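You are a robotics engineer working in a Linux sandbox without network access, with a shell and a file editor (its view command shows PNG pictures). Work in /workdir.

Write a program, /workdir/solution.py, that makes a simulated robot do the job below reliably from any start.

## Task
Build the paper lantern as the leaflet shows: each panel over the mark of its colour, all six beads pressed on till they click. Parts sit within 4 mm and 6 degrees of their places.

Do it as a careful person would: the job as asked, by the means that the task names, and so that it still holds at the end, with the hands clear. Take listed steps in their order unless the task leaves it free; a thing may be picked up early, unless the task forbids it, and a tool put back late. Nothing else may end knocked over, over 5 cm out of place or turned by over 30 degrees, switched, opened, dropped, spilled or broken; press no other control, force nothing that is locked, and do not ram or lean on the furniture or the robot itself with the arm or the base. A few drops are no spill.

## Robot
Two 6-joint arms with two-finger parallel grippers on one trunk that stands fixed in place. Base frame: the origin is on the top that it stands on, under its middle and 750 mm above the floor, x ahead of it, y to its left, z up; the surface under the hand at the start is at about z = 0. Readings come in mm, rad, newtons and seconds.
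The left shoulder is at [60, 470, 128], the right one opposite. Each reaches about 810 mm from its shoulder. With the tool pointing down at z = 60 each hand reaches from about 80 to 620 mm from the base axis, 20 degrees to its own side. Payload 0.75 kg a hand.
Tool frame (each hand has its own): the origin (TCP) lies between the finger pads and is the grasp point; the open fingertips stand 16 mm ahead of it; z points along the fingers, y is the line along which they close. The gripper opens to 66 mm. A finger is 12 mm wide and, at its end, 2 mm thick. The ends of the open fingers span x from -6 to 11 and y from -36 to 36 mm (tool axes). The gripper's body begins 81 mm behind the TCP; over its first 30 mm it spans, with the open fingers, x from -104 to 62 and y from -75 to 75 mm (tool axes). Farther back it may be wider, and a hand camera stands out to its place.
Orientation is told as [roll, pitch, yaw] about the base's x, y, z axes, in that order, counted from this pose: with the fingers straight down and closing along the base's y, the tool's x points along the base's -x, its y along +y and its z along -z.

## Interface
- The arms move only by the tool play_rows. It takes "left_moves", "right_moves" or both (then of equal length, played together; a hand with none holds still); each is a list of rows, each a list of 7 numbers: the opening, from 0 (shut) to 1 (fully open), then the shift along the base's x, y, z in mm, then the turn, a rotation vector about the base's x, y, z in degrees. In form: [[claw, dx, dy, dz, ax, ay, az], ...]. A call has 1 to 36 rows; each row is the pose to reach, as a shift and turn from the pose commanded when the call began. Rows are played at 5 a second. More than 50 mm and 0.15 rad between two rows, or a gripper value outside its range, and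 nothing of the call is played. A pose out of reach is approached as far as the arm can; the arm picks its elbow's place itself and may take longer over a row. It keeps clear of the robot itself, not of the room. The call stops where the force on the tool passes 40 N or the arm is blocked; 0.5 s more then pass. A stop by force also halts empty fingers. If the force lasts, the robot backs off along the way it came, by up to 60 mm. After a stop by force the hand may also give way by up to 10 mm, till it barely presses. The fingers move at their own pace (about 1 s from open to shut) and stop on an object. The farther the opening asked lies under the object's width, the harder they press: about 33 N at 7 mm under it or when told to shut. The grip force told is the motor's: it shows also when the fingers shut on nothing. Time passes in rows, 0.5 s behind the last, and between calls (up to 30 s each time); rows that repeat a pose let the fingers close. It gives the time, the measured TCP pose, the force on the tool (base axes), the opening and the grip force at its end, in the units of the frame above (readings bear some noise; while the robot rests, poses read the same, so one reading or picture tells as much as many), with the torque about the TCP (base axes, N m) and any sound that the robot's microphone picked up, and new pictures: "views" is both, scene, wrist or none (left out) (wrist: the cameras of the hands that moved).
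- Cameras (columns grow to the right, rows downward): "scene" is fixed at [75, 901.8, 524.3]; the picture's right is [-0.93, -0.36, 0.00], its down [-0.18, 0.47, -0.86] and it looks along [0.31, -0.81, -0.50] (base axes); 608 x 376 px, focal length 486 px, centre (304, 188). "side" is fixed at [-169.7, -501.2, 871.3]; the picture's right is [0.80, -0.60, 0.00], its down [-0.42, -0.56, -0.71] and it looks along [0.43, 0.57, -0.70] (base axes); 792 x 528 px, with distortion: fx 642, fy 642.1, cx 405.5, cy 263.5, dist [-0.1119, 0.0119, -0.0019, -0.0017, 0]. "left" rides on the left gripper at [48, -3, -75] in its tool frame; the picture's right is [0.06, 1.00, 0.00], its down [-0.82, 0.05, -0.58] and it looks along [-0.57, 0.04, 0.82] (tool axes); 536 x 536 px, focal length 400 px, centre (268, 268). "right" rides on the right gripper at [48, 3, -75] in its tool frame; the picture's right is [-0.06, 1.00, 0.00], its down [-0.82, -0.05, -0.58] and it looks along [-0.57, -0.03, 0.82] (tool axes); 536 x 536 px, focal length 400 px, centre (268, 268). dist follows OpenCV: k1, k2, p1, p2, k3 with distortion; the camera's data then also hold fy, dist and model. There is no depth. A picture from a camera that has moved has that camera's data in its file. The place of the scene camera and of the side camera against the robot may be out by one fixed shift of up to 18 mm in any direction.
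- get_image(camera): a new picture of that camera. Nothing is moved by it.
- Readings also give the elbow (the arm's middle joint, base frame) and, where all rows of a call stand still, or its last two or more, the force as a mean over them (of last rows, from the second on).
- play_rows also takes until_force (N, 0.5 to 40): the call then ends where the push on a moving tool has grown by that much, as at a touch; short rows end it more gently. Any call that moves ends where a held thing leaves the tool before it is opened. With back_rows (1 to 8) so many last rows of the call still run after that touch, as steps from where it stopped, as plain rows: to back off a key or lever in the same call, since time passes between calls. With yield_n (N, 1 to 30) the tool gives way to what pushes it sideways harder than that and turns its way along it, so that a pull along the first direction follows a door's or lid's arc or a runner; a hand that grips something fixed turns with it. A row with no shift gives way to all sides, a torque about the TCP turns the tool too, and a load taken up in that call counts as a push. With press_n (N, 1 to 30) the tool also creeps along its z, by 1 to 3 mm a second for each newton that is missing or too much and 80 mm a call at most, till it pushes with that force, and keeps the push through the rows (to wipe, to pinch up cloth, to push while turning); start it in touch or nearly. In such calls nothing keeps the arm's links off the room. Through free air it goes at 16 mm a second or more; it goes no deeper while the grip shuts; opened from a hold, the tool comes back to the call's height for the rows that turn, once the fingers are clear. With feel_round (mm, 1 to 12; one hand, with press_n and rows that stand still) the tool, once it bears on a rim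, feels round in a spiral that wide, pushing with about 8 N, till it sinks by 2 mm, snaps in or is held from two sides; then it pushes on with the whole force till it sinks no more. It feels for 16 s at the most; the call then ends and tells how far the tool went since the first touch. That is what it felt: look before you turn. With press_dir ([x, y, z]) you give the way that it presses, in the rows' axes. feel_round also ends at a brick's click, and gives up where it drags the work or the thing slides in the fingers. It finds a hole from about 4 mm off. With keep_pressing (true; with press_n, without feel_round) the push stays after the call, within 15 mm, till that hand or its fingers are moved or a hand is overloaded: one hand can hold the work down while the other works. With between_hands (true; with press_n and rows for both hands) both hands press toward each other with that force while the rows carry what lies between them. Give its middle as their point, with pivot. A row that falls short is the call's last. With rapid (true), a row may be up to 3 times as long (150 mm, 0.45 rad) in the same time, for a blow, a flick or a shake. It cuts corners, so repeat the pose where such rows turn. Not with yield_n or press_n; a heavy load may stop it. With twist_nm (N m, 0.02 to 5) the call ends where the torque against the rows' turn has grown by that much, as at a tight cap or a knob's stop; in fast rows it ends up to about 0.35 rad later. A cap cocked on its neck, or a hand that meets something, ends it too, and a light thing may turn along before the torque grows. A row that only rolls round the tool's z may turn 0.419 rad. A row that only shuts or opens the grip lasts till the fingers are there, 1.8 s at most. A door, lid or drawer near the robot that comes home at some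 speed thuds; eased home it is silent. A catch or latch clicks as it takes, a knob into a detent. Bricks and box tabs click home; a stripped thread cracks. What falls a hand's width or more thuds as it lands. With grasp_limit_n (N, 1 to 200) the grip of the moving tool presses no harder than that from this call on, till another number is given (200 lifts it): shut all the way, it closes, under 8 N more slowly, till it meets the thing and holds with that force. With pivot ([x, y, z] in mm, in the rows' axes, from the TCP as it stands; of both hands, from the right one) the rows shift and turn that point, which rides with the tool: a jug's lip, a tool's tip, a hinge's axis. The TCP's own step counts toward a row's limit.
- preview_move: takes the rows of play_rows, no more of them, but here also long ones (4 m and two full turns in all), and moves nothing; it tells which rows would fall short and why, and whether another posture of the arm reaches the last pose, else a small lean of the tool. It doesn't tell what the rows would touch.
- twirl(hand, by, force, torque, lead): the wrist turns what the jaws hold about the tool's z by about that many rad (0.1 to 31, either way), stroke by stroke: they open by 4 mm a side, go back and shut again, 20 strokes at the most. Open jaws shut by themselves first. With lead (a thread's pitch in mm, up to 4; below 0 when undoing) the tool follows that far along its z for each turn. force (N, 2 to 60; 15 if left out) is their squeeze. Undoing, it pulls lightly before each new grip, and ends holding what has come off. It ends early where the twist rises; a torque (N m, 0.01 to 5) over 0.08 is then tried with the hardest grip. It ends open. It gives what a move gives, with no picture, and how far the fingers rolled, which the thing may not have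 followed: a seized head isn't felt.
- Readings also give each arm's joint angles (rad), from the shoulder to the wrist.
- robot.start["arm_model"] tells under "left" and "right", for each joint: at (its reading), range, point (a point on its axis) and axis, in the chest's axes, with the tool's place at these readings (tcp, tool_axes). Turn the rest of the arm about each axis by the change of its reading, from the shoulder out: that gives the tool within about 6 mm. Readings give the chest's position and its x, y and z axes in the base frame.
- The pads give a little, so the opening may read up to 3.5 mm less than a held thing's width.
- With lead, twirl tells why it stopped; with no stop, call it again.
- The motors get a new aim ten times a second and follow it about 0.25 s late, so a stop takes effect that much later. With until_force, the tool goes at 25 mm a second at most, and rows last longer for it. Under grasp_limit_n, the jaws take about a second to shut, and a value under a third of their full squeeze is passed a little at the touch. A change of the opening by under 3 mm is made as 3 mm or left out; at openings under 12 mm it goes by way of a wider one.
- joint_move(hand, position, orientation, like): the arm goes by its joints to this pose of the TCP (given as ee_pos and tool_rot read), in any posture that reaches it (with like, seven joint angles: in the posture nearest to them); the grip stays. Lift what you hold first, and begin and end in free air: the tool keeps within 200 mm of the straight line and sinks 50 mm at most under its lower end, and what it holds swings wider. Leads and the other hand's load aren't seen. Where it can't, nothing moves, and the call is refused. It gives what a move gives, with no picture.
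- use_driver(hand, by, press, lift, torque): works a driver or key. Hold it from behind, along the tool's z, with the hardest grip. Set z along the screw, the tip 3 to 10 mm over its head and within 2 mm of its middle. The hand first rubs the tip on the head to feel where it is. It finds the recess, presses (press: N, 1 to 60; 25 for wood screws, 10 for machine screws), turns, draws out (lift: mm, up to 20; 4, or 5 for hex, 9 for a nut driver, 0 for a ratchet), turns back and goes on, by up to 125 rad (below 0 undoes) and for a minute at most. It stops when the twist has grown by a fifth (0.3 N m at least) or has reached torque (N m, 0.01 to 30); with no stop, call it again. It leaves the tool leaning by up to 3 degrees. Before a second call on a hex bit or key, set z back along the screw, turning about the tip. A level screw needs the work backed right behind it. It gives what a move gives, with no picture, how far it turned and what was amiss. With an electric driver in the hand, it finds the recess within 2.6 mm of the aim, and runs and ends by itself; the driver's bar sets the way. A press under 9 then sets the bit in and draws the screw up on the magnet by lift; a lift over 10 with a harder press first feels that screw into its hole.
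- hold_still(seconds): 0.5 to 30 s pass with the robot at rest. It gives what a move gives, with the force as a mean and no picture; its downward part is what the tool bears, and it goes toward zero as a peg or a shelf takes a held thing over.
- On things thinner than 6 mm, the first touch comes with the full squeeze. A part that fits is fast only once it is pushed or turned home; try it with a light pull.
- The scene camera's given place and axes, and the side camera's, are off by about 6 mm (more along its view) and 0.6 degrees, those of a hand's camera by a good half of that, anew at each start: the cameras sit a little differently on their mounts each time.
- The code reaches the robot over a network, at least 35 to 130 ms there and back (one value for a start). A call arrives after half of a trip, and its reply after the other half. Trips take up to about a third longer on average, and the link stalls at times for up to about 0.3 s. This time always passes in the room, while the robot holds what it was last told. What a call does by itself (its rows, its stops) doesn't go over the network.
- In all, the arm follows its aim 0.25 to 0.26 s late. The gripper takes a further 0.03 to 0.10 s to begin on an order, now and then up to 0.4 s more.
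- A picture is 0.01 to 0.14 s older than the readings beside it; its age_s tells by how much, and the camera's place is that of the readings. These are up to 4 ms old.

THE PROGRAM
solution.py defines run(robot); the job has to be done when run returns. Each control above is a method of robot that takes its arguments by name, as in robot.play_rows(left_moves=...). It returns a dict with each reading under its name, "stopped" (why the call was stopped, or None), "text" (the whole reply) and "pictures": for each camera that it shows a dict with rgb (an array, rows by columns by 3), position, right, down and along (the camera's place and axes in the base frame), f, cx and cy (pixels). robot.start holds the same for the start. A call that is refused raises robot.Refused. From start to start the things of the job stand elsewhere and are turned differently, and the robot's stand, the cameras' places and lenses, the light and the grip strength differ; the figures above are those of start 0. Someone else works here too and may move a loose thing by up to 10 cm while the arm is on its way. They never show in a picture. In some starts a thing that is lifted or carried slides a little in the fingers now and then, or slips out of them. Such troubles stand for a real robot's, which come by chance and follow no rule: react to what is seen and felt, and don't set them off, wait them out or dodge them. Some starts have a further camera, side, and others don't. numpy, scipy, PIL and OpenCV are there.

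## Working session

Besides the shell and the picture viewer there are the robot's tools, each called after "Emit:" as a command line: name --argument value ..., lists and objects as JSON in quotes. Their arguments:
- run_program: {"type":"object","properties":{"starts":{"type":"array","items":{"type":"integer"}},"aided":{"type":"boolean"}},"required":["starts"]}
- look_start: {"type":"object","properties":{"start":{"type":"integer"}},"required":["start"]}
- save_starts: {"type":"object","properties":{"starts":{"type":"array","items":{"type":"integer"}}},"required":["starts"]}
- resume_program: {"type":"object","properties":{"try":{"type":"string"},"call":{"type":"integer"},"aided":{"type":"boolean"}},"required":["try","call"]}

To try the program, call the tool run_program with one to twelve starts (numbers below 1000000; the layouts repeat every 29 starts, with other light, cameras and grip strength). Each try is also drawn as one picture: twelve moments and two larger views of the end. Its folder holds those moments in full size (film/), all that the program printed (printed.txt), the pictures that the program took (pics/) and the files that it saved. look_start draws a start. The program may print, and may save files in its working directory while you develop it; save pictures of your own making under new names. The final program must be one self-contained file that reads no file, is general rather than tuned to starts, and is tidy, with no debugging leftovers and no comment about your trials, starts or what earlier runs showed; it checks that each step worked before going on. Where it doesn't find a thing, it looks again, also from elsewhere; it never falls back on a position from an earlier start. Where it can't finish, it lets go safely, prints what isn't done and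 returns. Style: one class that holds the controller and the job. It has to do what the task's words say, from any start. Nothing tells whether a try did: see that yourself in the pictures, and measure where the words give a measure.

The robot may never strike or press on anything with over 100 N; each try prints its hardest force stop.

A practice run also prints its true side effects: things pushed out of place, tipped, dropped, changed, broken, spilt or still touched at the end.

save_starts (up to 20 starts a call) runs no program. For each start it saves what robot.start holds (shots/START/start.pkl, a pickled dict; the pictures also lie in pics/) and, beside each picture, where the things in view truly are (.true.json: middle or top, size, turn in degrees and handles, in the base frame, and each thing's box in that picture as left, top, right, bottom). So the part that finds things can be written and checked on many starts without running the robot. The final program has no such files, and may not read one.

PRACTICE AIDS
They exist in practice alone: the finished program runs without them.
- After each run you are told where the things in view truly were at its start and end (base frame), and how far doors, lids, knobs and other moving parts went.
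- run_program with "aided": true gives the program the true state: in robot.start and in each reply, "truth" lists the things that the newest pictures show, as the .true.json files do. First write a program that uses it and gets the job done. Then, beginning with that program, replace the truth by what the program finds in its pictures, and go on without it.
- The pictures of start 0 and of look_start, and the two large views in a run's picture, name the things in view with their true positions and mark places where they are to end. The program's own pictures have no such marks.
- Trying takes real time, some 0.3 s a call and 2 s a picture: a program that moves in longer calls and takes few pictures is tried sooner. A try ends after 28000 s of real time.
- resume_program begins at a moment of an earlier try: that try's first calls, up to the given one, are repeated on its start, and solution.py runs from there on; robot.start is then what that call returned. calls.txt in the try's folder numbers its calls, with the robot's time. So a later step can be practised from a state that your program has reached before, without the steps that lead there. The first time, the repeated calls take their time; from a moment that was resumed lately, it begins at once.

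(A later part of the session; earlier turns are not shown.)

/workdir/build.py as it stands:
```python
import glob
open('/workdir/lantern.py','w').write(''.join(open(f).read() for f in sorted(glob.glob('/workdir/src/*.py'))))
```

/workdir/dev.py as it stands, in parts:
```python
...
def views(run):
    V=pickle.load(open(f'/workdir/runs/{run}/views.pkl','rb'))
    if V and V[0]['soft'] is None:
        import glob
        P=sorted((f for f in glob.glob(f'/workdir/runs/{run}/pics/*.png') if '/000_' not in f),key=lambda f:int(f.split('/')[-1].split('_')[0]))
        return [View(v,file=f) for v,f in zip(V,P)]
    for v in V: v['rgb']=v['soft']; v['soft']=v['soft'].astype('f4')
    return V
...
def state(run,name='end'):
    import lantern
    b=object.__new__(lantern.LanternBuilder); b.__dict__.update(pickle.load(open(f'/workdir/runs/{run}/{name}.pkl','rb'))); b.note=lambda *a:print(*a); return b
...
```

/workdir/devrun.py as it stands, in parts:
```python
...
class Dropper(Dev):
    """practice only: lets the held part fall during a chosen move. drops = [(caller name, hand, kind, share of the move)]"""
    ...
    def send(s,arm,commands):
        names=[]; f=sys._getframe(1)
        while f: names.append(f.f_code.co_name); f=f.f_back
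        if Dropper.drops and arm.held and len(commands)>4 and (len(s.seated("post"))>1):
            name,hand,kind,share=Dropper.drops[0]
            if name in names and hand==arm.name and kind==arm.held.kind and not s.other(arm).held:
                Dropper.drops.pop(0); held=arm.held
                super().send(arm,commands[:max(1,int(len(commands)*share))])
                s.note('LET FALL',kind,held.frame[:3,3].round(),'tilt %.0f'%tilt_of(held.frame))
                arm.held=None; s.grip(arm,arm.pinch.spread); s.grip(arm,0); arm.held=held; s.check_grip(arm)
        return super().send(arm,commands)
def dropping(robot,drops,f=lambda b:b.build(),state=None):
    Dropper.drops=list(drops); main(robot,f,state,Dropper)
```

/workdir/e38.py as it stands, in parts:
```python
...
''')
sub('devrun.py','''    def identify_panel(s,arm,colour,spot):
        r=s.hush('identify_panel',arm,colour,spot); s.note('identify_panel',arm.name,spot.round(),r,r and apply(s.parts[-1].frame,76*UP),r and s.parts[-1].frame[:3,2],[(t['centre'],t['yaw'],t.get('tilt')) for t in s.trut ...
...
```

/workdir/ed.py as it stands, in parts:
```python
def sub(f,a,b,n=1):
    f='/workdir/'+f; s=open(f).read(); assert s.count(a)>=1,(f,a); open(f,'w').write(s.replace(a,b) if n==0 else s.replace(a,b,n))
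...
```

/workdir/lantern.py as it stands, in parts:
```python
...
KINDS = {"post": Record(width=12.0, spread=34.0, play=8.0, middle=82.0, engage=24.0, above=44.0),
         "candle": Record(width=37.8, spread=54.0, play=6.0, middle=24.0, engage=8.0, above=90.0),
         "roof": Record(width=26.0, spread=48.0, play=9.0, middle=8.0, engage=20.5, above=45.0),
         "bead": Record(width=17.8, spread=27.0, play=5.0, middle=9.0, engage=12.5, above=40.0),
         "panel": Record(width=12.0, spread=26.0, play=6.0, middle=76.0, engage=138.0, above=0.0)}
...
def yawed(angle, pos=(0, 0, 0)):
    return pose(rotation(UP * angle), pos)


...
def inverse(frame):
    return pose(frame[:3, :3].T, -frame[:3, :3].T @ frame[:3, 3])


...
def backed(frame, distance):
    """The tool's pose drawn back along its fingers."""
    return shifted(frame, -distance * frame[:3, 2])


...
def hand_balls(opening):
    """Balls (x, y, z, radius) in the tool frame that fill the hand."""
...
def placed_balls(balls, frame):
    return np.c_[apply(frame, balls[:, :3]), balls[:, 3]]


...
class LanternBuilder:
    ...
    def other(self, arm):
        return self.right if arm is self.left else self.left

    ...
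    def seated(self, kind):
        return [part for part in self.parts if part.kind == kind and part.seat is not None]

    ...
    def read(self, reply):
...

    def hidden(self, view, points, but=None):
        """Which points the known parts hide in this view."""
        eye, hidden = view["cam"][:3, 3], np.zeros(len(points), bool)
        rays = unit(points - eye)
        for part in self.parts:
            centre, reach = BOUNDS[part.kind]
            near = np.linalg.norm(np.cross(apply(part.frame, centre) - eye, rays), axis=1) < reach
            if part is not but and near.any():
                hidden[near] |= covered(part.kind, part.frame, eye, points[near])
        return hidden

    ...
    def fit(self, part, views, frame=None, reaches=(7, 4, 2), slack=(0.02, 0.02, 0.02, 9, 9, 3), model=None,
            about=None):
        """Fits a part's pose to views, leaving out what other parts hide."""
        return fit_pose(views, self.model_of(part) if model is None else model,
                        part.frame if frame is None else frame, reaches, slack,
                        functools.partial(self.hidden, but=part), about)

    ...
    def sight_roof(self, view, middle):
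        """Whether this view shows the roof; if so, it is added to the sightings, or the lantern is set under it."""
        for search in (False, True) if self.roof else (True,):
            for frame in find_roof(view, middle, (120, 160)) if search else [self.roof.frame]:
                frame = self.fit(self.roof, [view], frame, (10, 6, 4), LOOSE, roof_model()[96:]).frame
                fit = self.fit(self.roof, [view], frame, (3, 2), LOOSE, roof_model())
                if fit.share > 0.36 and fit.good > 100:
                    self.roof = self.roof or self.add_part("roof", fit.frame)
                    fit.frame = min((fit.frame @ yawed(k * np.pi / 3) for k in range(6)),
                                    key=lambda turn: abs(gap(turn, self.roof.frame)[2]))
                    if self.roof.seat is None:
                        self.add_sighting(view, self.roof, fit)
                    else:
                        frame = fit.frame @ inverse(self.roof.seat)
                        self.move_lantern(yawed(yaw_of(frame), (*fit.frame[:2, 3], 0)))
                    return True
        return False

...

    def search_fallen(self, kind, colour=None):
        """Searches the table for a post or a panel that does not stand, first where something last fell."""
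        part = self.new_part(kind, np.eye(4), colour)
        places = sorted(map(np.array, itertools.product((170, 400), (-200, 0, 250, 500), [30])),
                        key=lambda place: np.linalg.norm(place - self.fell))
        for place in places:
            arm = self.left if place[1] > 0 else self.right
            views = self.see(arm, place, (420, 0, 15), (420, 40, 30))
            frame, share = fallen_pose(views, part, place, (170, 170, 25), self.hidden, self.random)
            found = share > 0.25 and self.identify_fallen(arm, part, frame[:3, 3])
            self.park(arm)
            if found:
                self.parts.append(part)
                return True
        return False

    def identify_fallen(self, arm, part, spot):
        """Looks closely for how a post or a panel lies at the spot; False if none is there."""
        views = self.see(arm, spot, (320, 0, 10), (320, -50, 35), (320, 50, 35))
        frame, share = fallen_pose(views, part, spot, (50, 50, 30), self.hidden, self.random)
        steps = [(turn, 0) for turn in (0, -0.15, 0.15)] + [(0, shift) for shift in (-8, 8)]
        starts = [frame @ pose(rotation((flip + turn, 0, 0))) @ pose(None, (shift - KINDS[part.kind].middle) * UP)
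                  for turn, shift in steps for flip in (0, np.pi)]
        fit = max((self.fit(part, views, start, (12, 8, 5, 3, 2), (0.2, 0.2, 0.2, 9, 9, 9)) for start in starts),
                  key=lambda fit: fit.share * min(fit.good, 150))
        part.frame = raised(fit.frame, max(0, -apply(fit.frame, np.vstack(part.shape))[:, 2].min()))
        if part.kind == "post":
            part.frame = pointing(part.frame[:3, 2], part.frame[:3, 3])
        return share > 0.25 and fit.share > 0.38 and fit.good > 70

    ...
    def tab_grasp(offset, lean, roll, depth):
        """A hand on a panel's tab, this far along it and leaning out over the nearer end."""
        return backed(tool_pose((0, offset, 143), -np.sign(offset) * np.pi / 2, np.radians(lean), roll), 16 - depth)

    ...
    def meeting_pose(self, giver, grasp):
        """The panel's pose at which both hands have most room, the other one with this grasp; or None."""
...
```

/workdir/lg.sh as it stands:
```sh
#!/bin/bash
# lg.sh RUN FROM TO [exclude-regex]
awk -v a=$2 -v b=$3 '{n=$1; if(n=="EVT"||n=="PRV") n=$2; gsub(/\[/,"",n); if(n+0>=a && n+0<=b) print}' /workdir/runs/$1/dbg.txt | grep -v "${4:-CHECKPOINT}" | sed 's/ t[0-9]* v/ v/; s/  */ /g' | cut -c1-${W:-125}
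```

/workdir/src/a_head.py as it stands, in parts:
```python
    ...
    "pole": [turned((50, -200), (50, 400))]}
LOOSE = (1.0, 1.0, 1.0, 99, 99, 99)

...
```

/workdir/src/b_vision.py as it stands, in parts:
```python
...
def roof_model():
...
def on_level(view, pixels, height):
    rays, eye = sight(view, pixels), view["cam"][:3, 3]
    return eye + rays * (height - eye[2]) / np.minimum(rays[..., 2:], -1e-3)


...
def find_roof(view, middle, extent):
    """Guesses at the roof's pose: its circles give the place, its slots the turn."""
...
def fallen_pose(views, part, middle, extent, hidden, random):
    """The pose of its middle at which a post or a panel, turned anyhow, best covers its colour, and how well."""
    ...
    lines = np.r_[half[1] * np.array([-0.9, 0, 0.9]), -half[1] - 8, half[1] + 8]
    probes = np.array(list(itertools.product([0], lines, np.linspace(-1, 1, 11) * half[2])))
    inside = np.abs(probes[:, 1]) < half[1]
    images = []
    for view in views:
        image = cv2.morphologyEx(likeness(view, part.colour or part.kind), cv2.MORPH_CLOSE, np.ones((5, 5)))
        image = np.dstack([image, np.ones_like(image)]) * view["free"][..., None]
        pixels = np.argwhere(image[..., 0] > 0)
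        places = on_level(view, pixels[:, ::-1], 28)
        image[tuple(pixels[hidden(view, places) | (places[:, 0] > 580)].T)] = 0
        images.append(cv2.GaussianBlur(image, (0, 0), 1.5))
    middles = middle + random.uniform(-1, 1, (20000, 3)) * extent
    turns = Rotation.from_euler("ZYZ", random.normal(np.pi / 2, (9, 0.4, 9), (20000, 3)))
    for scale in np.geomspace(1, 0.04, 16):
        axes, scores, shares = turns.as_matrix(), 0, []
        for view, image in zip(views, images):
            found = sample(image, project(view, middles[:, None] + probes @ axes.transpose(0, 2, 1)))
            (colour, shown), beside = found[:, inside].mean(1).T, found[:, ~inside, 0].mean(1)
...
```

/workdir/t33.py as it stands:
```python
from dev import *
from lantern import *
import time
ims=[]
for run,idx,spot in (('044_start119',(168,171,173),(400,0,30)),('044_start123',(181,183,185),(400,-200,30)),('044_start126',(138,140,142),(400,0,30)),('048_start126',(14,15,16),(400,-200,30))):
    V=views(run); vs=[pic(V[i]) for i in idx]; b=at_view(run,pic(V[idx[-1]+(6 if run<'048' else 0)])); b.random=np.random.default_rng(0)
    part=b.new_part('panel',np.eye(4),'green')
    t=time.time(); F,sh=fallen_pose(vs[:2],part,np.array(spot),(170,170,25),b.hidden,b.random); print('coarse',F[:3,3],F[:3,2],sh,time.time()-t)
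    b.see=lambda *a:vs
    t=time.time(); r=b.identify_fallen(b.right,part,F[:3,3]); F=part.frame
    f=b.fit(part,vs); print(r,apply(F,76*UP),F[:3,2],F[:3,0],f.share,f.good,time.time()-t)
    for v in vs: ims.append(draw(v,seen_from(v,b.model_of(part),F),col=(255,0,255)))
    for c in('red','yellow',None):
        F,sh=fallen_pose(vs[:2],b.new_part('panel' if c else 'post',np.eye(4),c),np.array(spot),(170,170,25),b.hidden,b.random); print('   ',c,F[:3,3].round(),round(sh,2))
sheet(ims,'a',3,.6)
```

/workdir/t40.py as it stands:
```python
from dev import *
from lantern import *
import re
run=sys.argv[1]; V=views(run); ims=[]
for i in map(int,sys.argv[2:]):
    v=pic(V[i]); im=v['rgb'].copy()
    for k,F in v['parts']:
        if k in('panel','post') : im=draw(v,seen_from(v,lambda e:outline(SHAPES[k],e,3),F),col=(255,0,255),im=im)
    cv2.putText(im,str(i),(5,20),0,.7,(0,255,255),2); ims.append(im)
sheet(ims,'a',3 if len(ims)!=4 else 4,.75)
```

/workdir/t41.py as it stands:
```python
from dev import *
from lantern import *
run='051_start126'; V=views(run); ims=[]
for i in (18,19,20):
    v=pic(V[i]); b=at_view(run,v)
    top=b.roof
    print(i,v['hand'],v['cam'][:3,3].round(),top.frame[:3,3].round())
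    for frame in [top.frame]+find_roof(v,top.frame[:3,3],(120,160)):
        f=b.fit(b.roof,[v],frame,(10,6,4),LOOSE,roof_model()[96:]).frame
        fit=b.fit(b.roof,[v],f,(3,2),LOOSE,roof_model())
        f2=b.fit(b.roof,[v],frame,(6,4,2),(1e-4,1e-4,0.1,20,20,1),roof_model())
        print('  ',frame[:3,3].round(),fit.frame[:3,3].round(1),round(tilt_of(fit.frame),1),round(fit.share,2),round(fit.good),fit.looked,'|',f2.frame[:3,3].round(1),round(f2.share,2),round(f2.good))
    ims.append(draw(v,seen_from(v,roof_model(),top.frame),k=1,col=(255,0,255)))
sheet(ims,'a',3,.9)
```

View /workdir/v/a.png

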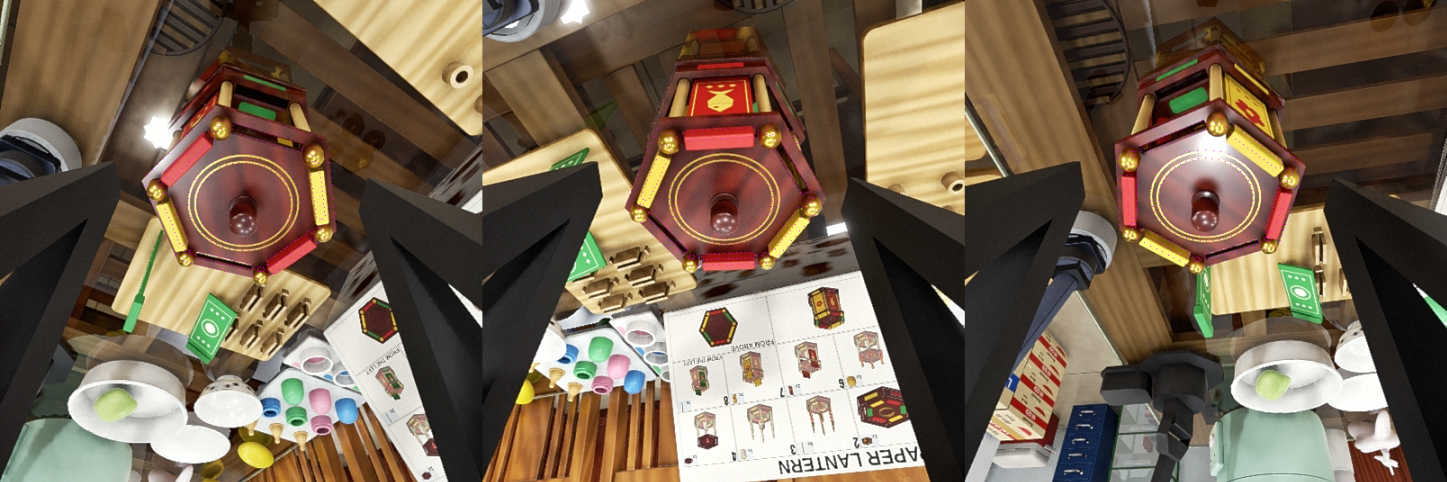

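```bash
cd /workdir && cp -r src src_v6 && cat ed.py && grep -n "but=\|self.hidden\|but " src/*.py && cat > e42.py <<'E'
from ed import *
sub(C,'''    def hidden(self, view, points, but=None):
        """Which points the known parts hide in this view."""''','''    def hidden(self, view, points, but=()):
        """Which points the known parts, but for those given, hide in this view."""''')
sub(C,'''            if part is not but and near.any():''','''            if near.any() and not any(part is other for other in but):''')
sub(C,'''functools.partial(self.hidden, but=part), about)''','''functools.partial(self.hidden, but=[part]), about)''')
sub(C,'''        for search in (False, True) if self.roof else (True,):
            for frame in find_roof(view, middle, (120, 160)) if search else [self.roof.frame]:
                frame = self.fit(self.roof, [view], frame, (10, 6, 4), LOOSE, roof_model()[96:]).frame
                fit = self.fit(self.roof, [view], frame, (3, 2), LOOSE, roof_model())
''','''        slack, model = (LEVEL, roof_model()) if self.seated("roof") else (LOOSE, roof_model()[96:])
        for search in (False, True) if self.roof else (True,):
            for frame in find_roof(view, middle, (120, 160)) if search else [self.roof.frame]:
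                frame = self.fit(self.roof, [view], frame, (10, 6, 4), slack, model).frame
                fit = self.fit(self.roof, [view], frame, (3, 2), slack, roof_model())
''')
sub(A,'''LOOSE = (1.0, 1.0, 1.0, 99, 99, 99)''','''LOOSE = (1.0, 1.0, 1.0, 99, 99, 99)    # slacks for a fit: any pose, or a level one at its height
LEVEL = (1e-4, 1e-4, 0.2, 20, 20, 1)''')
sub(B,'''        places = on_level(view, pixels[:, ::-1], 28)
        image[tuple(pixels[hidden(view, places) | (places[:, 0] > 580)].T)] = 0''','''        places = on_level(view, pixels[:, ::-1], -5)
        image[tuple(pixels[hidden(view, places) | (places[:, 0] > 590)].T)] = 0''')
sub(D,'''            frame, share = fallen_pose(views, part, place, (170, 170, 25), self.hidden, self.random)''','''            frame, share = fallen_pose(views, part, place, (170, 170, 25), self.covers, self.random)''')
sub(D,'''        frame, share = fallen_pose(views, part, spot, (50, 50, 30), self.hidden, self.random)''','''        frame, share = fallen_pose(views, part, spot, (50, 50, 30), self.covers, self.random)''')
sub(D,'''    def search_fallen(''','''    def covers(self, view, points):
        """Which points the known parts hide, not counting those on which a fallen one may lie."""
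        return self.hidden(view, points, [part for part in self.parts if part.kind in ("board", "rack", "cup")])

    def search_fallen(''')
E
python3 e42.py && python3 build.py && sed -i 's/b\.hidden/b.covers/g' t33.py t39.py && python3 t33.py && cat t39.py && python3 t39.py
```

```text
def sub(f,a,b,n=1):
    f='/workdir/'+f; s=open(f).read(); assert s.count(a)>=1,(f,a); open(f,'w').write(s.replace(a,b) if n==0 else s.replace(a,b,n))
def between(f,a,z,b):
    """replace from a up to (not including) z"""
    f='/workdir/'+f; s=open(f).read(); i=s.index(a); j=s.index(z,i+1); open(f,'w').write(s[:i]+b+s[j:])
A,B,C,D,E,F='src/a_head.py','src/b_vision.py','src/c_control.py','src/d_find.py','src/e_hand.py','src/f_job.py'
src/c_control.py:399:    def hidden(self, view, points, but=None):
src/c_control.py:406:            if part is not but and near.any():
src/c_control.py:419:                        functools.partial(self.hidden, but=part), about)
src/d_find.py:93:            found = spots(views, kind, middle + height * UP, (220, 260), radius, self.hidden)
src/d_find.py:180:            frame, share = fallen_pose(views, part, place, (170, 170, 25), self.hidden, self.random)
src/d_find.py:191:        frame, share = fallen_pose(views, part, spot, (50, 50, 30), self.hidden, self.random)
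coarse [416.46  32.95   3.  ] [-0.07  0.99 -0.08] 0.8413645 0.8363416194915771
True [414.29  30.56   8.76] [-0.1   0.99 -0.01] [0.07 0.02 1.  ] 0.4859694316621672 303.7308947888545 1.3947405815124512
    red [590.  33.  24.] 0.22
    yellow [163. -12.  37.] 0.0
    None [350. -57.  77.] 0.58
coarse [ 382.3  -192.93   26.86] [-0.55  0.83  0.01] 0.85027426 0.5657691955566406
True [ 377.97 -194.31   35.98] [ 0.56 -0.83  0.01] [-0.02 -0.02 -1.  ] 0.602907094663063 378.62565544840356 1.4581935405731201
    red [595. -20.  11.] 0.13
    yellow [326.  61.  18.] 0.0
    None [ 419. -139.   61.] 0.63
coarse [373.12  13.89  45.87] [-0.05 -0.9   0.44] 0.30411983 0.5457735061645508
False [371.98  15.6   48.16] [-0.1  -0.96  0.24] [-0.99  0.11  0.01] 0.25401217294892464 108.2091856762419 1.3273065090179443
    red [583.  43.  19.] 0.11
    yellow [577.  40.  14.] 0.1
    None [ 410. -122.   58.] 0.66
coarse [ 340.61 -183.58   21.82] [-0.54  0.83  0.11] 0.88804334 0.684563159942627
True [ 338.35 -180.59   24.8 ] [ 0.5  -0.87  0.01] [-0.46 -0.26  0.85] 0.6431673799853065 406.4817841507137 1.9677715301513672
    red [208.  11.  59.] 0.15
    yellow [437. -59.   3.] 0.06
    None [ 416. -119.   33.] 0.63
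from dev import *
from lantern import *
for run,idx,place in(('050_start127',(81,82,87),(415,484,16)),('050_start127',(38,39,40),(293,372,3)),('050_start127',(47,48,49),(393,-107,20)),('050_start130',(35,36,37),(300,385,20))):
    V=views(run); vs=[pic(V[i]) for i in idx]; b=at_view(run,vs[1]); b.random=np.random.default_rng(0); b.see=lambda *a:vs; p=b.new_part('post',np.eye(4))
    r=b.identify_fallen(b.left,p,np.array(place,float)); f=b.fit(p,vs); print(r,apply(p.frame,82*UP),p.frame[:3,2],f.share,f.good)
True [420.01 488.51  14.83] [ 0.72  0.7  -0.04] 0.4741092043208128 128.00948516661947
False [291.64 374.2   35.1 ] [-0.25  0.9   0.37] 0.14358717739990395 54.5631274119635
False [393.3  -81.79  12.92] [-0.01  1.   -0.01] 0.34921060085690786 149.81134776761348
True [314.43 391.23  17.66] [ 0.92  0.38 -0.06] 0.47769775945499887 128.0229995339397
```

View /workdir/v/a.png

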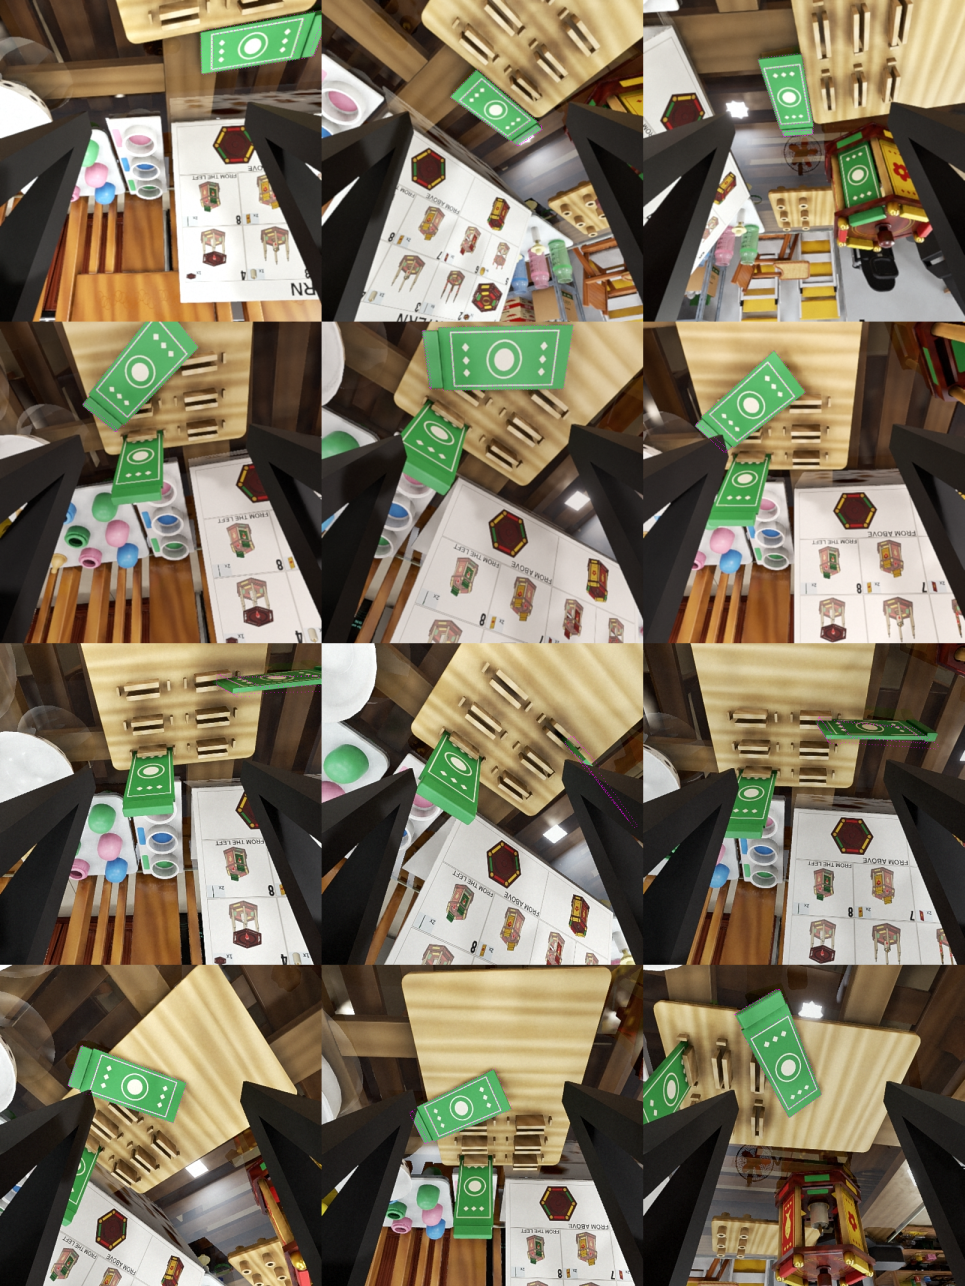

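```bash
cd /workdir && python3 - <<'E'
from dev import *
from lantern import *
V=views('044_start126')
for i in (138,140,142,148):
    v=V[i]; print(i,v['call'],v['hand'],v['cam'][:3,3].round(),[(k,F[:3,3].round().tolist()) for k,F in v['parts'] if k=='panel'])
    print('   ',[(t['name'],t['centre'],t.get('tilt'),t.get('yaw')) for t in v['truth'] if 'green' in t['name']])
E
```

```text
138 778 right [ 303. -123.  364.] [('panel', [152.0, 173.0, 22.0]), ('panel', [271.0, 202.0, 23.0]), ('panel', [288.0, 133.0, 23.0]), ('panel', [168.0, 104.0, 23.0])]
    [('green lantern panel', [374.0, 10.0, 42.0], 101, 89.0), ('green lantern panel', [472.0, -155.0, 84.0], 1, -87.0)]
140 782 right [ 361. -197.  332.] [('panel', [152.0, 173.0, 22.0]), ('panel', [271.0, 202.0, 23.0]), ('panel', [288.0, 133.0, 23.0]), ('panel', [168.0, 104.0, 23.0])]
    [('green lantern panel', [374.0, 10.0, 42.0], 101, 89.0), ('green lantern panel', [472.0, -155.0, 84.0], 1, -87.0)]
142 786 right [259. -82. 364.] [('panel', [152.0, 173.0, 22.0]), ('panel', [271.0, 202.0, 23.0]), ('panel', [288.0, 133.0, 23.0]), ('panel', [168.0, 104.0, 23.0]), ('panel', [465.0, -153.0, 8.0])]
    [('green lantern panel', [374.0, 10.0, 42.0], 101, 89.0), ('green lantern panel', [472.0, -155.0, 84.0], 1, -87.0)]
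148 798 right [ 317. -253.  331.] [('panel', [152.0, 173.0, 22.0]), ('panel', [271.0, 202.0, 23.0]), ('panel', [288.0, 133.0, 23.0]), ('panel', [168.0, 104.0, 23.0]), ('panel', [465.0, -153.0, 8.0])]
    [('green lantern panel', [374.0, 10.0, 42.0], 101, 89.0), ('green lantern panel', [472.0, -155.0, 84.0], 1, -87.0)]
```

```bash
cd /workdir && python3 - <<'E'
s=open('devrun.py').read()
s=s.replace('''            name,hand,kind,share=Dropper.drops[0]
            if name in names and hand==arm.name and kind==arm.held.kind and not s.other(arm).held:''','''            name,hand,kind,share,*least=Dropper.drops[0]
            if name in names and hand==arm.name and kind==arm.held.kind and not s.other(arm).held and len(s.seated(kind))>=sum(least):''')
s=s.replace('''and (len(s.seated("post"))>1):''',':')
open('devrun.py','w').write(s)
E
python3 t41.py | head -3; cat > solution.py <<'E'
import sys; sys.path.insert(0,'/workdir')
from devrun import *
def run(robot): dropping(robot,[("take","right","panel",1.0,0),("hand_over","right","panel",0.15,2),("hand_over","right","panel",0.3,4)])
E
cat t8.py; timeout 560 python3 t8.py 3 | tail -5
```

```text
18 left [129. 308. 460.] [220. 153. 152.]
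   [220. 153. 152.] [219.9 147.8 141.9] 4.9 0.36 84 235 | [219.3 152.6 152. ] 0.69 150
   [220. 151. 152.] [220.1 147.7 141.9] 4.4 0.33 77 232 | [219.3 152.6 152.2] 0.65 141
"""whole-job dry run on a true layout"""
from fake import *
import json,glob
def things(n):
    T={}
    for f in glob.glob(f'/workdir/shots/{n}/pics/*.true.json'):
        for t in json.load(open(f))['things']: T[t['name'],tuple(t['centre'])]=t
    return list(T.values())
class Dry(Fake):
    def T(s,name): return [t for t in s.things if name in t['name']]
    def fr(s,t,h,extra=0):
        F=yawed(np.radians(t['yaw']+extra))@pose(rotation((0,np.radians(t.get('tilt',0)),0))); return shifted(F,np.array(t['centre'])-h*F[:3,2])
    def sight_base(s,v):
        if not s.base: s.base=s.add_part('base',s.fr(s.T('base')[0],20)); s.colours=('red','yellow','green')*2
        return True
    def sight_roof(s,v,m):
        s.roof=s.roof or s.add_part('roof',s.fr(s.T('roof')[0],22)); return True
    def survey_posts(s):
        for t in s.T('post'): s.add_part('post',s.fr(t,82)); s.add_part('cup',s.fr(t,82))
        s.floors['left']=85.
    def survey_board(s):
        assert not s.board,'second survey'
        c=np.mean([t['centre'] for t in s.T('post')],0); s.board=s.add_part('board',pose(None,(c[0]-100,c[1],0))); s.floors['left']=30.
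        s.add_part('candle',s.fr(s.T('candle')[0],34))
        for t in s.T('bead'): s.add_part('bead',s.fr(t,9.5))
        if BEADS: s.forget(s.loose('bead')[1:])
        r=np.random.default_rng(s.n)
        while len(s.loose('bead'))<6:
            p=np.array([r.uniform(190,400),c[1]+r.uniform(-100,100),8]); tilt=r.choice([0,0,0,86,125,154])
            if min(distance(q.shape,q.frame,p[None]+9*UP)[0] for q in s.parts if q is not s.board)>16: s.add_part('bead',s.fr(dict(yaw=r.uniform(0,360),tilt=tilt,centre=p+9.5*UP),9.5))
    def survey_panels(s):
        if not s.loose('panel'):
            for t in s.T('panel'): t['tilt']=0; F=s.fr(t,76,90); s.add_part('panel',F,t['name'].split()[0]); s.add_part('rack',F)
        s.floors['right']=60.
    def start_up(s):
        for a,l in zip(s.arms,LENS): a.lens=l
        super().start_up()
BEADS=0
LENS=[a.lens for a in state('025_start0').arms]
if __name__=="__main__":
  pass
for n in map(int,sys.argv[1:]) if __name__=="__main__" else []:
    st=pickle.load(open(f'/workdir/shots/{n}/start.pkl','rb')); b=Dry(Record(start=st,Refused=KeyboardInterrupt)); b.things=things(n); b.n=n
    c=time.process_time(); print('== layout',n,len(b.T('post')),len(b.T('panel')))
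    try: b.build()
    except Exception: print(traceback.format_exc()[-600:])
    print('rows/5',b.t//5,'cpu %.0f'%(time.process_time()-c),flush=True)
rearranged bead 90 -> 0 cpu 4
rearranged bead 125 -> 90 cpu 14
rearranged bead 90 -> 0 cpu 3
The lantern is built.
rows/5 1220 cpu 96
```

Emit:
run_program --starts '[127,130]' --aided true

```text
start 127: the program ran to its end; ended at 1030 s after 624 calls; force stops 0; side effects: none; picture: runs/052_start127/film.png
truly, at the start (base frame, mm): lantern base middle [247.0, 142.0, 20.0], turned 177.0 degrees; bamboo post middle [470.0, 505.0, 90.0], turned -90.0 degrees; bamboo post middle [470.0, 430.0, 90.0], turned -90.0 degrees; bamboo post middle [470.0, 355.0, 90.0], turned -90.0 degrees; bamboo post middle [410.0, 505.0, 90.0], turned -90.0 degrees; bamboo post middle [410.0, 430.0, 90.0], turned -90.0 degrees; bamboo post middle [410.0, 355.0, 90.0], turned -90.0 degrees; battery candle middle [274.0, 492.0, 42.0], turned 176.0 degrees; lantern roof middle [189.0, -114.0, 30.0], turned 5.0 degrees; red lantern panel middle [478.0, -41.0, 84.0], turned -87.0 degrees; yellow lantern panel middle [432.0, -44.0, 84.0], turned -87.0 degrees; green lantern panel middle [386.0, -46.0, 84.0], turned -87.0 degrees; red lantern panel middle [436.0, -134.0, 84.0], turned -87.0 degrees; yellow lantern panel middle [390.0, -136.0, 84.0], turned -87.0 degrees; green lantern panel middle [482.0, -131.0, 84.0], turned -87.0 degrees; gold bead middle [373.0, 526.0, 18.0], turned 45.0 degrees
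truly, at the end (base frame, mm): lantern base middle [247.0, 142.0, 20.0], turned 177.0 degrees; bamboo post middle [210.0, 215.0, 90.0], turned -153.0 degrees; bamboo post middle [291.0, 210.0, 90.0], turned -133.0 degrees; bamboo post middle [328.0, 137.0, 90.0], turned -134.0 degrees; bamboo post middle [165.0, 146.0, 90.0], turned -154.0 degrees; bamboo post middle [202.0, 73.0, 90.0], turned -153.0 degrees; bamboo post middle [284.0, 69.0, 90.0], turned -134.0 degrees; battery candle middle [247.0, 142.0, 66.0], turned 117.0 degrees; lantern roof middle [247.0, 142.0, 174.0], turned -3.0 degrees; red lantern panel middle [478.0, -43.0, 84.0], turned -88.0 degrees; yellow lantern panel middle [432.0, -44.0, 84.0], turned -87.0 degrees; green lantern panel middle [386.0, -46.0, 84.0], turned -87.0 degrees; red lantern panel middle [242.0, 70.0, 100.0], turned -3.0 degrees; yellow lantern panel middle [390.0, -136.0, 84.0], turned -87.0 degrees; green lantern panel middle [482.0, -132.0, 84.0], turned -87.0 degrees; gold bead middle [291.0, 211.0, 170.0], turned -13.0 degrees
Trouble 527 the panel has slipped out of the fingers
Trouble 587 no room to pass the panel over
Trouble 591 no room to pass the panel over
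Trouble 595 no room to pass the panel over
Trouble 603 no room to pass the panel over
Trouble 606 no room to pass the panel over
Trouble 609 no room to pass the panel over
Trouble 612 no room to pass the panel over
Trouble 615 no room to pass the panel over
Not done: the panels

start 130: the program ran to its end; ended at 2448 s after 1397 calls; force stops 0; side effects: none; picture: runs/052_start130/film.png
truly, at the start (base frame, mm): lantern base middle [278.0, 168.0, 20.0], turned -73.0 degrees; bamboo post middle [470.0, 505.0, 90.0], turned -90.0 degrees; bamboo post middle [470.0, 430.0, 90.0], turned -90.0 degrees; bamboo post middle [470.0, 355.0, 90.0], turned -90.0 degrees; bamboo post middle [410.0, 505.0, 90.0], turned -90.0 degrees; bamboo post middle [410.0, 430.0, 90.0], turned -90.0 degrees; bamboo post middle [410.0, 355.0, 90.0], turned -90.0 degrees; battery candle middle [260.0, 502.0, 42.0], turned -111.0 degrees; lantern roof middle [217.0, -110.0, 30.0], turned -80.0 degrees; red lantern panel middle [471.0, -48.0, 84.0], turned -92.0 degrees; yellow lantern panel middle [425.0, -47.0, 84.0], turned -92.0 degrees; green lantern panel middle [379.0, -46.0, 84.0], turned -92.0 degrees; red lantern panel middle [422.0, -137.0, 84.0], turned -92.0 degrees; yellow lantern panel middle [377.0, -136.0, 84.0], turned -92.0 degrees; green lantern panel middle [468.0, -138.0, 84.0], turned -92.0 degrees; gold bead middle [213.0, 396.0, 18.0], turned -112.0 degrees
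truly, at the end (base frame, mm): lantern base middle [278.0, 168.0, 20.0], turned -73.0 degrees; bamboo post middle [254.0, 247.0, 90.0], turned -141.0 degrees; bamboo post middle [334.0, 228.0, 90.0], turned -140.0 degrees; bamboo post middle [358.0, 150.0, 90.0], turned -119.0 degrees; bamboo post middle [198.0, 187.0, 90.0], turned -144.0 degrees; bamboo post middle [222.0, 108.0, 90.0], turned -144.0 degrees; bamboo post middle [301.0, 90.0, 90.0], turned -136.0 degrees; battery candle middle [278.0, 168.0, 66.0], turned -157.0 degrees; lantern roof middle [278.0, 168.0, 174.0], turned -73.0 degrees; red lantern panel middle [210.0, 148.0, 100.0], turned -72.0 degrees; yellow lantern panel middle [261.0, 99.0, 100.0], turned -13.0 degrees; green lantern panel middle [379.0, -46.0, 84.0], turned -91.0 degrees; red lantern panel middle [346.0, 189.0, 100.0], turned -73.0 degrees; yellow lantern panel middle [348.0, -258.0, 9.0], turned -20.0 degrees; green lantern panel middle [468.0, -138.0, 84.0], turned -91.0 degrees; gold bead middle [222.0, 107.0, 170.0], turned -141.0 degrees
Trouble 637 the panel has slipped out of the fingers
Trouble 831 no panel found
Trouble 903 no panel found
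Trouble 975 no panel found
Trouble 1052 no panel found
Trouble 1179 no panel found
Trouble 1251 no panel found
Trouble 1323 no panel found
Trouble 1395 no panel found
Not done: the panels
```

```bash
cd /workdir; W=190 ./lg.sh 052_start127 515 600 'CHECKPOINT\|settle\|PRV\|  fit\|glide' | head -50; echo; W=190 ./lg.sh 052_start130 540 910 'CHECKPOINT\|settle\|PRV\|  fit\|glide\|grip\|slide lag' | head -60
```

```text
[515 v117] locate verify bead 1 share 0.63 good 38 [-0.2 0.5 0. ] [ 3.7 0.6 -0.1]
[517 v117] grip left 66.0 -> 66.1 0.0
[517 v117] plan right panel [484. -39. 7.] score -6.3 lean 50 cpu 0.1
[517 v117] plan left panel [484. -39. 7.] score -1.3 lean 50 cpu 0.1
[517 v117] plan right panel [ 441. -132. 7.] score 0.7 lean 50 cpu 0.0
[517 v117] plan left panel [ 441. -132. 7.] score -6.3 lean 50 cpu 0.0
[519 v118] locate take panel 1 share 0.69 good 52 [0.3 0.7 0.1] [-0.9 1.8 -0.1]
[523 v118] slide lag [ 0.3 -0.7 -0.6] [-4.1, -2.3, -0.1] open 26.1
[524 v118] grip right 0 -> 10.7 32.9
[525 v118] LET FALL panel [ 441. -132. 49.] tilt 2
[526 v118] grip right 26.0 -> 25.8 0.0
[527 v118] grip right 0 -> 0.0 26.2
[527 v118] TROUBLE the panel has slipped out of the fingers check_grip:993 < follow:1003 < slide:1030 < take:1519 < take_panel:1883 < set_panel:1845 < build:2020
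[531 v118] grip right 66.0 -> 65.5 0.1
[542 v122] plan right panel [483. -41. 7.] score -5.0 lean 50 cpu 0.0
[542 v122] plan left panel [483. -41. 7.] score -1.9 lean 50 cpu 0.1
[542 v122] plan right panel [ 434. -133. 7.] score -3.3 lean 50 cpu 0.0
[544 v123] locate take panel 1 share 0.51 good 43 [ 0.6 -1. 0.2] [ 3.9 -5.7 -0.2]
[548 v123] slide lag [ 0.6 -1.8 -0.5] [1.3, 0.2, 1.8] open 25.5
[549 v123] grip right 0 -> 10.7 33.0
[554 v124] locate hand_over panel 1 share 0.64 good 58 [-2.2 -1.9 0.2] [6.5 1.8 2.3]
[557 v124] slide lag [-1.3 -0. 0.4] [0.5, -0.9, 2.9] open 26.1
[558 v124] grip left 0 -> 11.0 32.9
[559 v124] grip right 26.0 -> 25.8 0.1
[561 v124] grip right 66.0 -> 65.8 0.0
[568 v127] locate check_hold panel 3 share 0.61 good 306 [-0.8 1.5 2.2] [-2.3 -0.1 -1.8]
[568 v127] hold panel [ 0.1 1.5 -2.4] [-1.2 0.8 1.6] open 10.7
[574 v127] grip left 26.0 -> 25.5 0.1
[576 v128] locate verify panel 1 share 0.68 good 50 [-0.5 0.3 1.5] [-2. -2.5 0.4]
[578 v128] grip left 66.0 -> 65.8 0.2
[578 v128] plan right panel [483. -41. 7.] score -5.0 lean 50 cpu 0.0
[578 v128] plan left panel [483. -41. 7.] score -1.9 lean 50 cpu 0.1
[580 v129] locate take panel 1 share 0.63 good 47 [-0.1 0.1 -0.1] [-0.1 -0.3 0.1]
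[584 v129] slide lag [ 0.2 -0.2 3.7] [-7.3, -4.6, -1.1] open 25.8
[585 v129] grip right 0 -> 11.0 33.3
[587 v129] TROUBLE no room to pass the panel over hand_over:1917 < set_panel:1849 < build:2020
[591 v129] TROUBLE no room to pass the panel over hand_over:1917 < set_panel:1849 < build:2020
[595 v129] TROUBLE no room to pass the panel over hand_over:1917 < set_panel:1849 < build:2020

[543 v111] LET FALL panel [ 424. -136. 50.] tilt 2
[550 v112] locate hand_over panel 1 share 0.52 good 48 [-0.7 -0.1 0.7] [ 0.9 -2.9 -8.8]
[564 v115] locate check_hold panel 3 share 0.60 good 219 [0.9 0.3 0.3] [ 0.4 0.6 -5.6]
[564 v115] hold panel [ 0. 1.1 -0.2] [-0.1 1. 5.9] open 10.9
[573 v116] locate verify panel 1 share 0.71 good 52 [ 0.6 -0.2 0.1] [-0.9 3.9 0.9]
[575 v116] plan right panel [472. -47. 7.] score -2.8 lean 50 cpu 0.1
[575 v116] plan left panel [472. -47. 7.] score 2.3 lean 50 cpu 0.0
[577 v117] locate take panel 1 share 0.71 good 55 [ 0.2 0.8 -0.3] [-3.8 -1.8 0. ]
[587 v118] locate hand_over panel 1 share 0.86 good 50 [-1.9 0.8 0. ] [-1.1 -2.3 2. ]
[598 v119] locate hand_over panel 1 share 0.73 good 75 [ 1. -0.7 0.2] [0.3 2.3 1. ]
[612 v122] locate register roof 1 share 0.00 good 0 [-0. -0. -0.] [0. 0. 0.]
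[612 v122] locate check_hold panel 3 share 0.62 good 231 [0.2 0.8 0.3] [-1.6 0.4 -2.9]
[612 v122] hold panel [ 0.6 0.5 -0.5] [0.6 0.6 3.2] open 10.9
[623 v123] locate verify panel 1 share 0.72 good 53 [-0. -0.1 0.8] [-0.3 1.1 0.8]
[625 v123] plan right panel [424. -47. 8.] score -5.3 lean 50 cpu 0.0
[625 v123] plan left panel [424. -47. 8.] score 4.0 lean 50 cpu 0.0
[625 v123] plan right panel [ 379. -136. 8.] score 4.2 lean 50 cpu 0.0
[625 v123] plan left panel [ 379. -136. 8.] score -4.8 lean 50 cpu 0.1
[628 v124] locate take panel 1 share 0.63 good 48 [ 0.6 1.7 -0.1] [-3.2 -0.2 0.2]
[635 v124] LET FALL panel [ 355. -120. 59.] tilt 3
[710 v152] plan right panel [424. -46. 8.] score -3.5 lean 50 cpu 0.0
[710 v152] plan left panel [424. -46. 8.] score 3.8 lean 50 cpu 0.0
[712 v153] locate take panel 1 share 0.64 good 49 [-0.2 0.2 -0.2] [-2.3 -1.1 0.1]
[722 v154] locate hand_over panel 1 share 0.89 good 53 [ 0.2 1.4 -0.6] [-1.8 -2.4 -1.6]
[733 v155] locate hand_over panel 1 share 0.68 good 68 [ 0.2 -0.8 0.2] [-0.4 3.7 0.4]
[747 v158] locate check_hold panel 3 share 0.34 good 181 [-0.2 0.3 0.7] [ 0.6 0.7 -1.2]
[747 v158] hold panel [ 0. 0.3 -0.7] [-0.9 1. 1.8] open 10.9
[760 v159] locate verify panel 1 share 0.78 good 58 [-0.1 0.4 0.3] [-3. -0.1 1.8]
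[831 v187] TROUBLE no panel found find:1747 < take_panel:1868 < set_panel:1845 < build:2020
[903 v215] TROUBLE no panel found find:1747 < take_panel:1868 < set_panel:1845 < build:2020
```

```bash
cd /workdir && python3 t40.py 052_start130 136 137 138 139 140 141 && cat > t42.py <<'E'
from dev import *
from lantern import *
b=state('052_start127','t587'); b.robot=None
g=b.right; print(g.hold.round(2), g.held.frame.round(2), g.pinch)
for offset in (12,4):
  for turn in (0,np.pi):
    grasp=b.tab_grasp(offset,15,0.0,4); pinch=KINDS['panel']
    theirs = placed_balls(hand_balls(round(g.pinch.spread)), inverse(g.hold @ yawed(turn)))
    ours = np.vstack([placed_balls(hand_balls(round(pinch.spread)), backed(grasp, back)) for back in (0, 25, 55)])
    print(offset,turn,(cdist(ours[:, :3], theirs[:, :3]) - ours[:, 3:] - theirs[:, 3]).min())
print(b.meeting_pose(g,b.tab_grasp(12,15,0.0,4)))
E
python3 t42.py; diff <(sed -n '/def take_panel/,/def way_in/p' src_v4/f_job.py) /dev/null | cut -c1-150 | head -70
```

```text
[[   0.      0.64    0.77 -100.34]
 [   1.      0.      0.      0.  ]
 [   0.      0.77   -0.64  115.31]
 [   0.      0.      0.      1.  ]] [[  1.    -0.04   0.02 482.72]
 [  0.04   1.     0.   -40.07]
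 [ -0.02  -0.     1.    50.11]
 [  0.     0.     0.     1.  ]] namespace(width=12.0, spread=26.0, play=6.0, middle=76.0, engage=138.0, above=0.0)
12 0 1.8287424553314153
12 3.141592653589793 -25.708317682774886
4 0 -0.29609455732128254
4 3.141592653589793 -21.391757915011365
[[  1.    -0.     0.   150.  ]
 [  0.     0.95   0.3  -51.78]
 [ -0.    -0.3    0.95 152.97]
 [  0.     0.     0.     1.  ]]
1,38d0
<     def take_panel(self, colour):
<         """Takes a panel of this colour with the right hand, by one end of its tab."""
<         self.find("panel", self.survey_panels, colour)
<         plans = [(*self.plan(self.right, panel, [(abs(lean - 50), [yawed(turn) @ self.tab_grasp(-21, lean, np.pi)])
<                                                  for lean in (50, 58, 44)], None), panel, turn)
<                  for panel in self.loose("panel") for turn in (0, np.pi) if panel.colour == colour]
<         _, grasp, panel, turn = max(plans, key=lambda plan: plan[0])
<         panel.frame = panel.frame @ yawed(turn)
<         self.take(self.right, panel, None if grasp is None else yawed(turn) @ grasp, 50, 40)
< 
<     def hand_over(self):
<         """Passes the panel from the right hand to the left."""
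<         giver, taker, panel = self.right, self.left, self.right.held
<         grasp, best, best_score = self.tab_grasp(12, 15, 0.0), None, -np.inf
<         for x, y, z, turn, roll in itertools.product((150, 200, 250), (-110, -60, -10, 40), (290, 330),
<                                                      (-0.4, -0.2, 0, 0.2, 0.4), (0, -0.3, -0.6)):
<             frame = yawed(turn, (x, y, z)) @ pose(rotation((roll, 0, 0))) @ pose(None, -145 * UP)
<             postures = [self.posture(giver, frame @ inverse(giver.hold), spare=2.0),
<                         self.posture(taker, frame @ grasp, spare=2.0)]
<             if all(q is not None for q in postures):
<                 room = min(self.clearances(giver, postures[0]).min(),
<                            self.room(taker, self.balls(taker, postures[1])).min(), 35)
<                 score = room + 10 * min(q[2] for q in postures) - 5 * sum(abs(q[3]) for q in postures)
<                 if score > best_score:
<                     best, best_score = frame, score
<         if best is None:
<             raise RuntimeError("no room to pass the panel over")
<         self.go(giver, best @ inverse(giver.hold))
<         taker.claw = KINDS["panel"].spread / OPENING
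<         self.go(taker, backed(panel.frame @ grasp, 55))
<         fit = self.locate(panel, [self.look(taker)], (0.04, 0.02, 0.02, 4, 4, 3))
<         if fit.share < 0.3:
<             raise RuntimeError("the left camera does not see the panel")
<         giver.hold, panel.frame = inverse(self.tool(giver)) @ fit.frame, fit.frame
<         self.close_on(taker, panel, fit.frame @ grasp)
<         self.release(giver, panel, -60 * self.tool(giver)[:3, 2])
< 
<     def way_in(self, angle, flip, lean):
```

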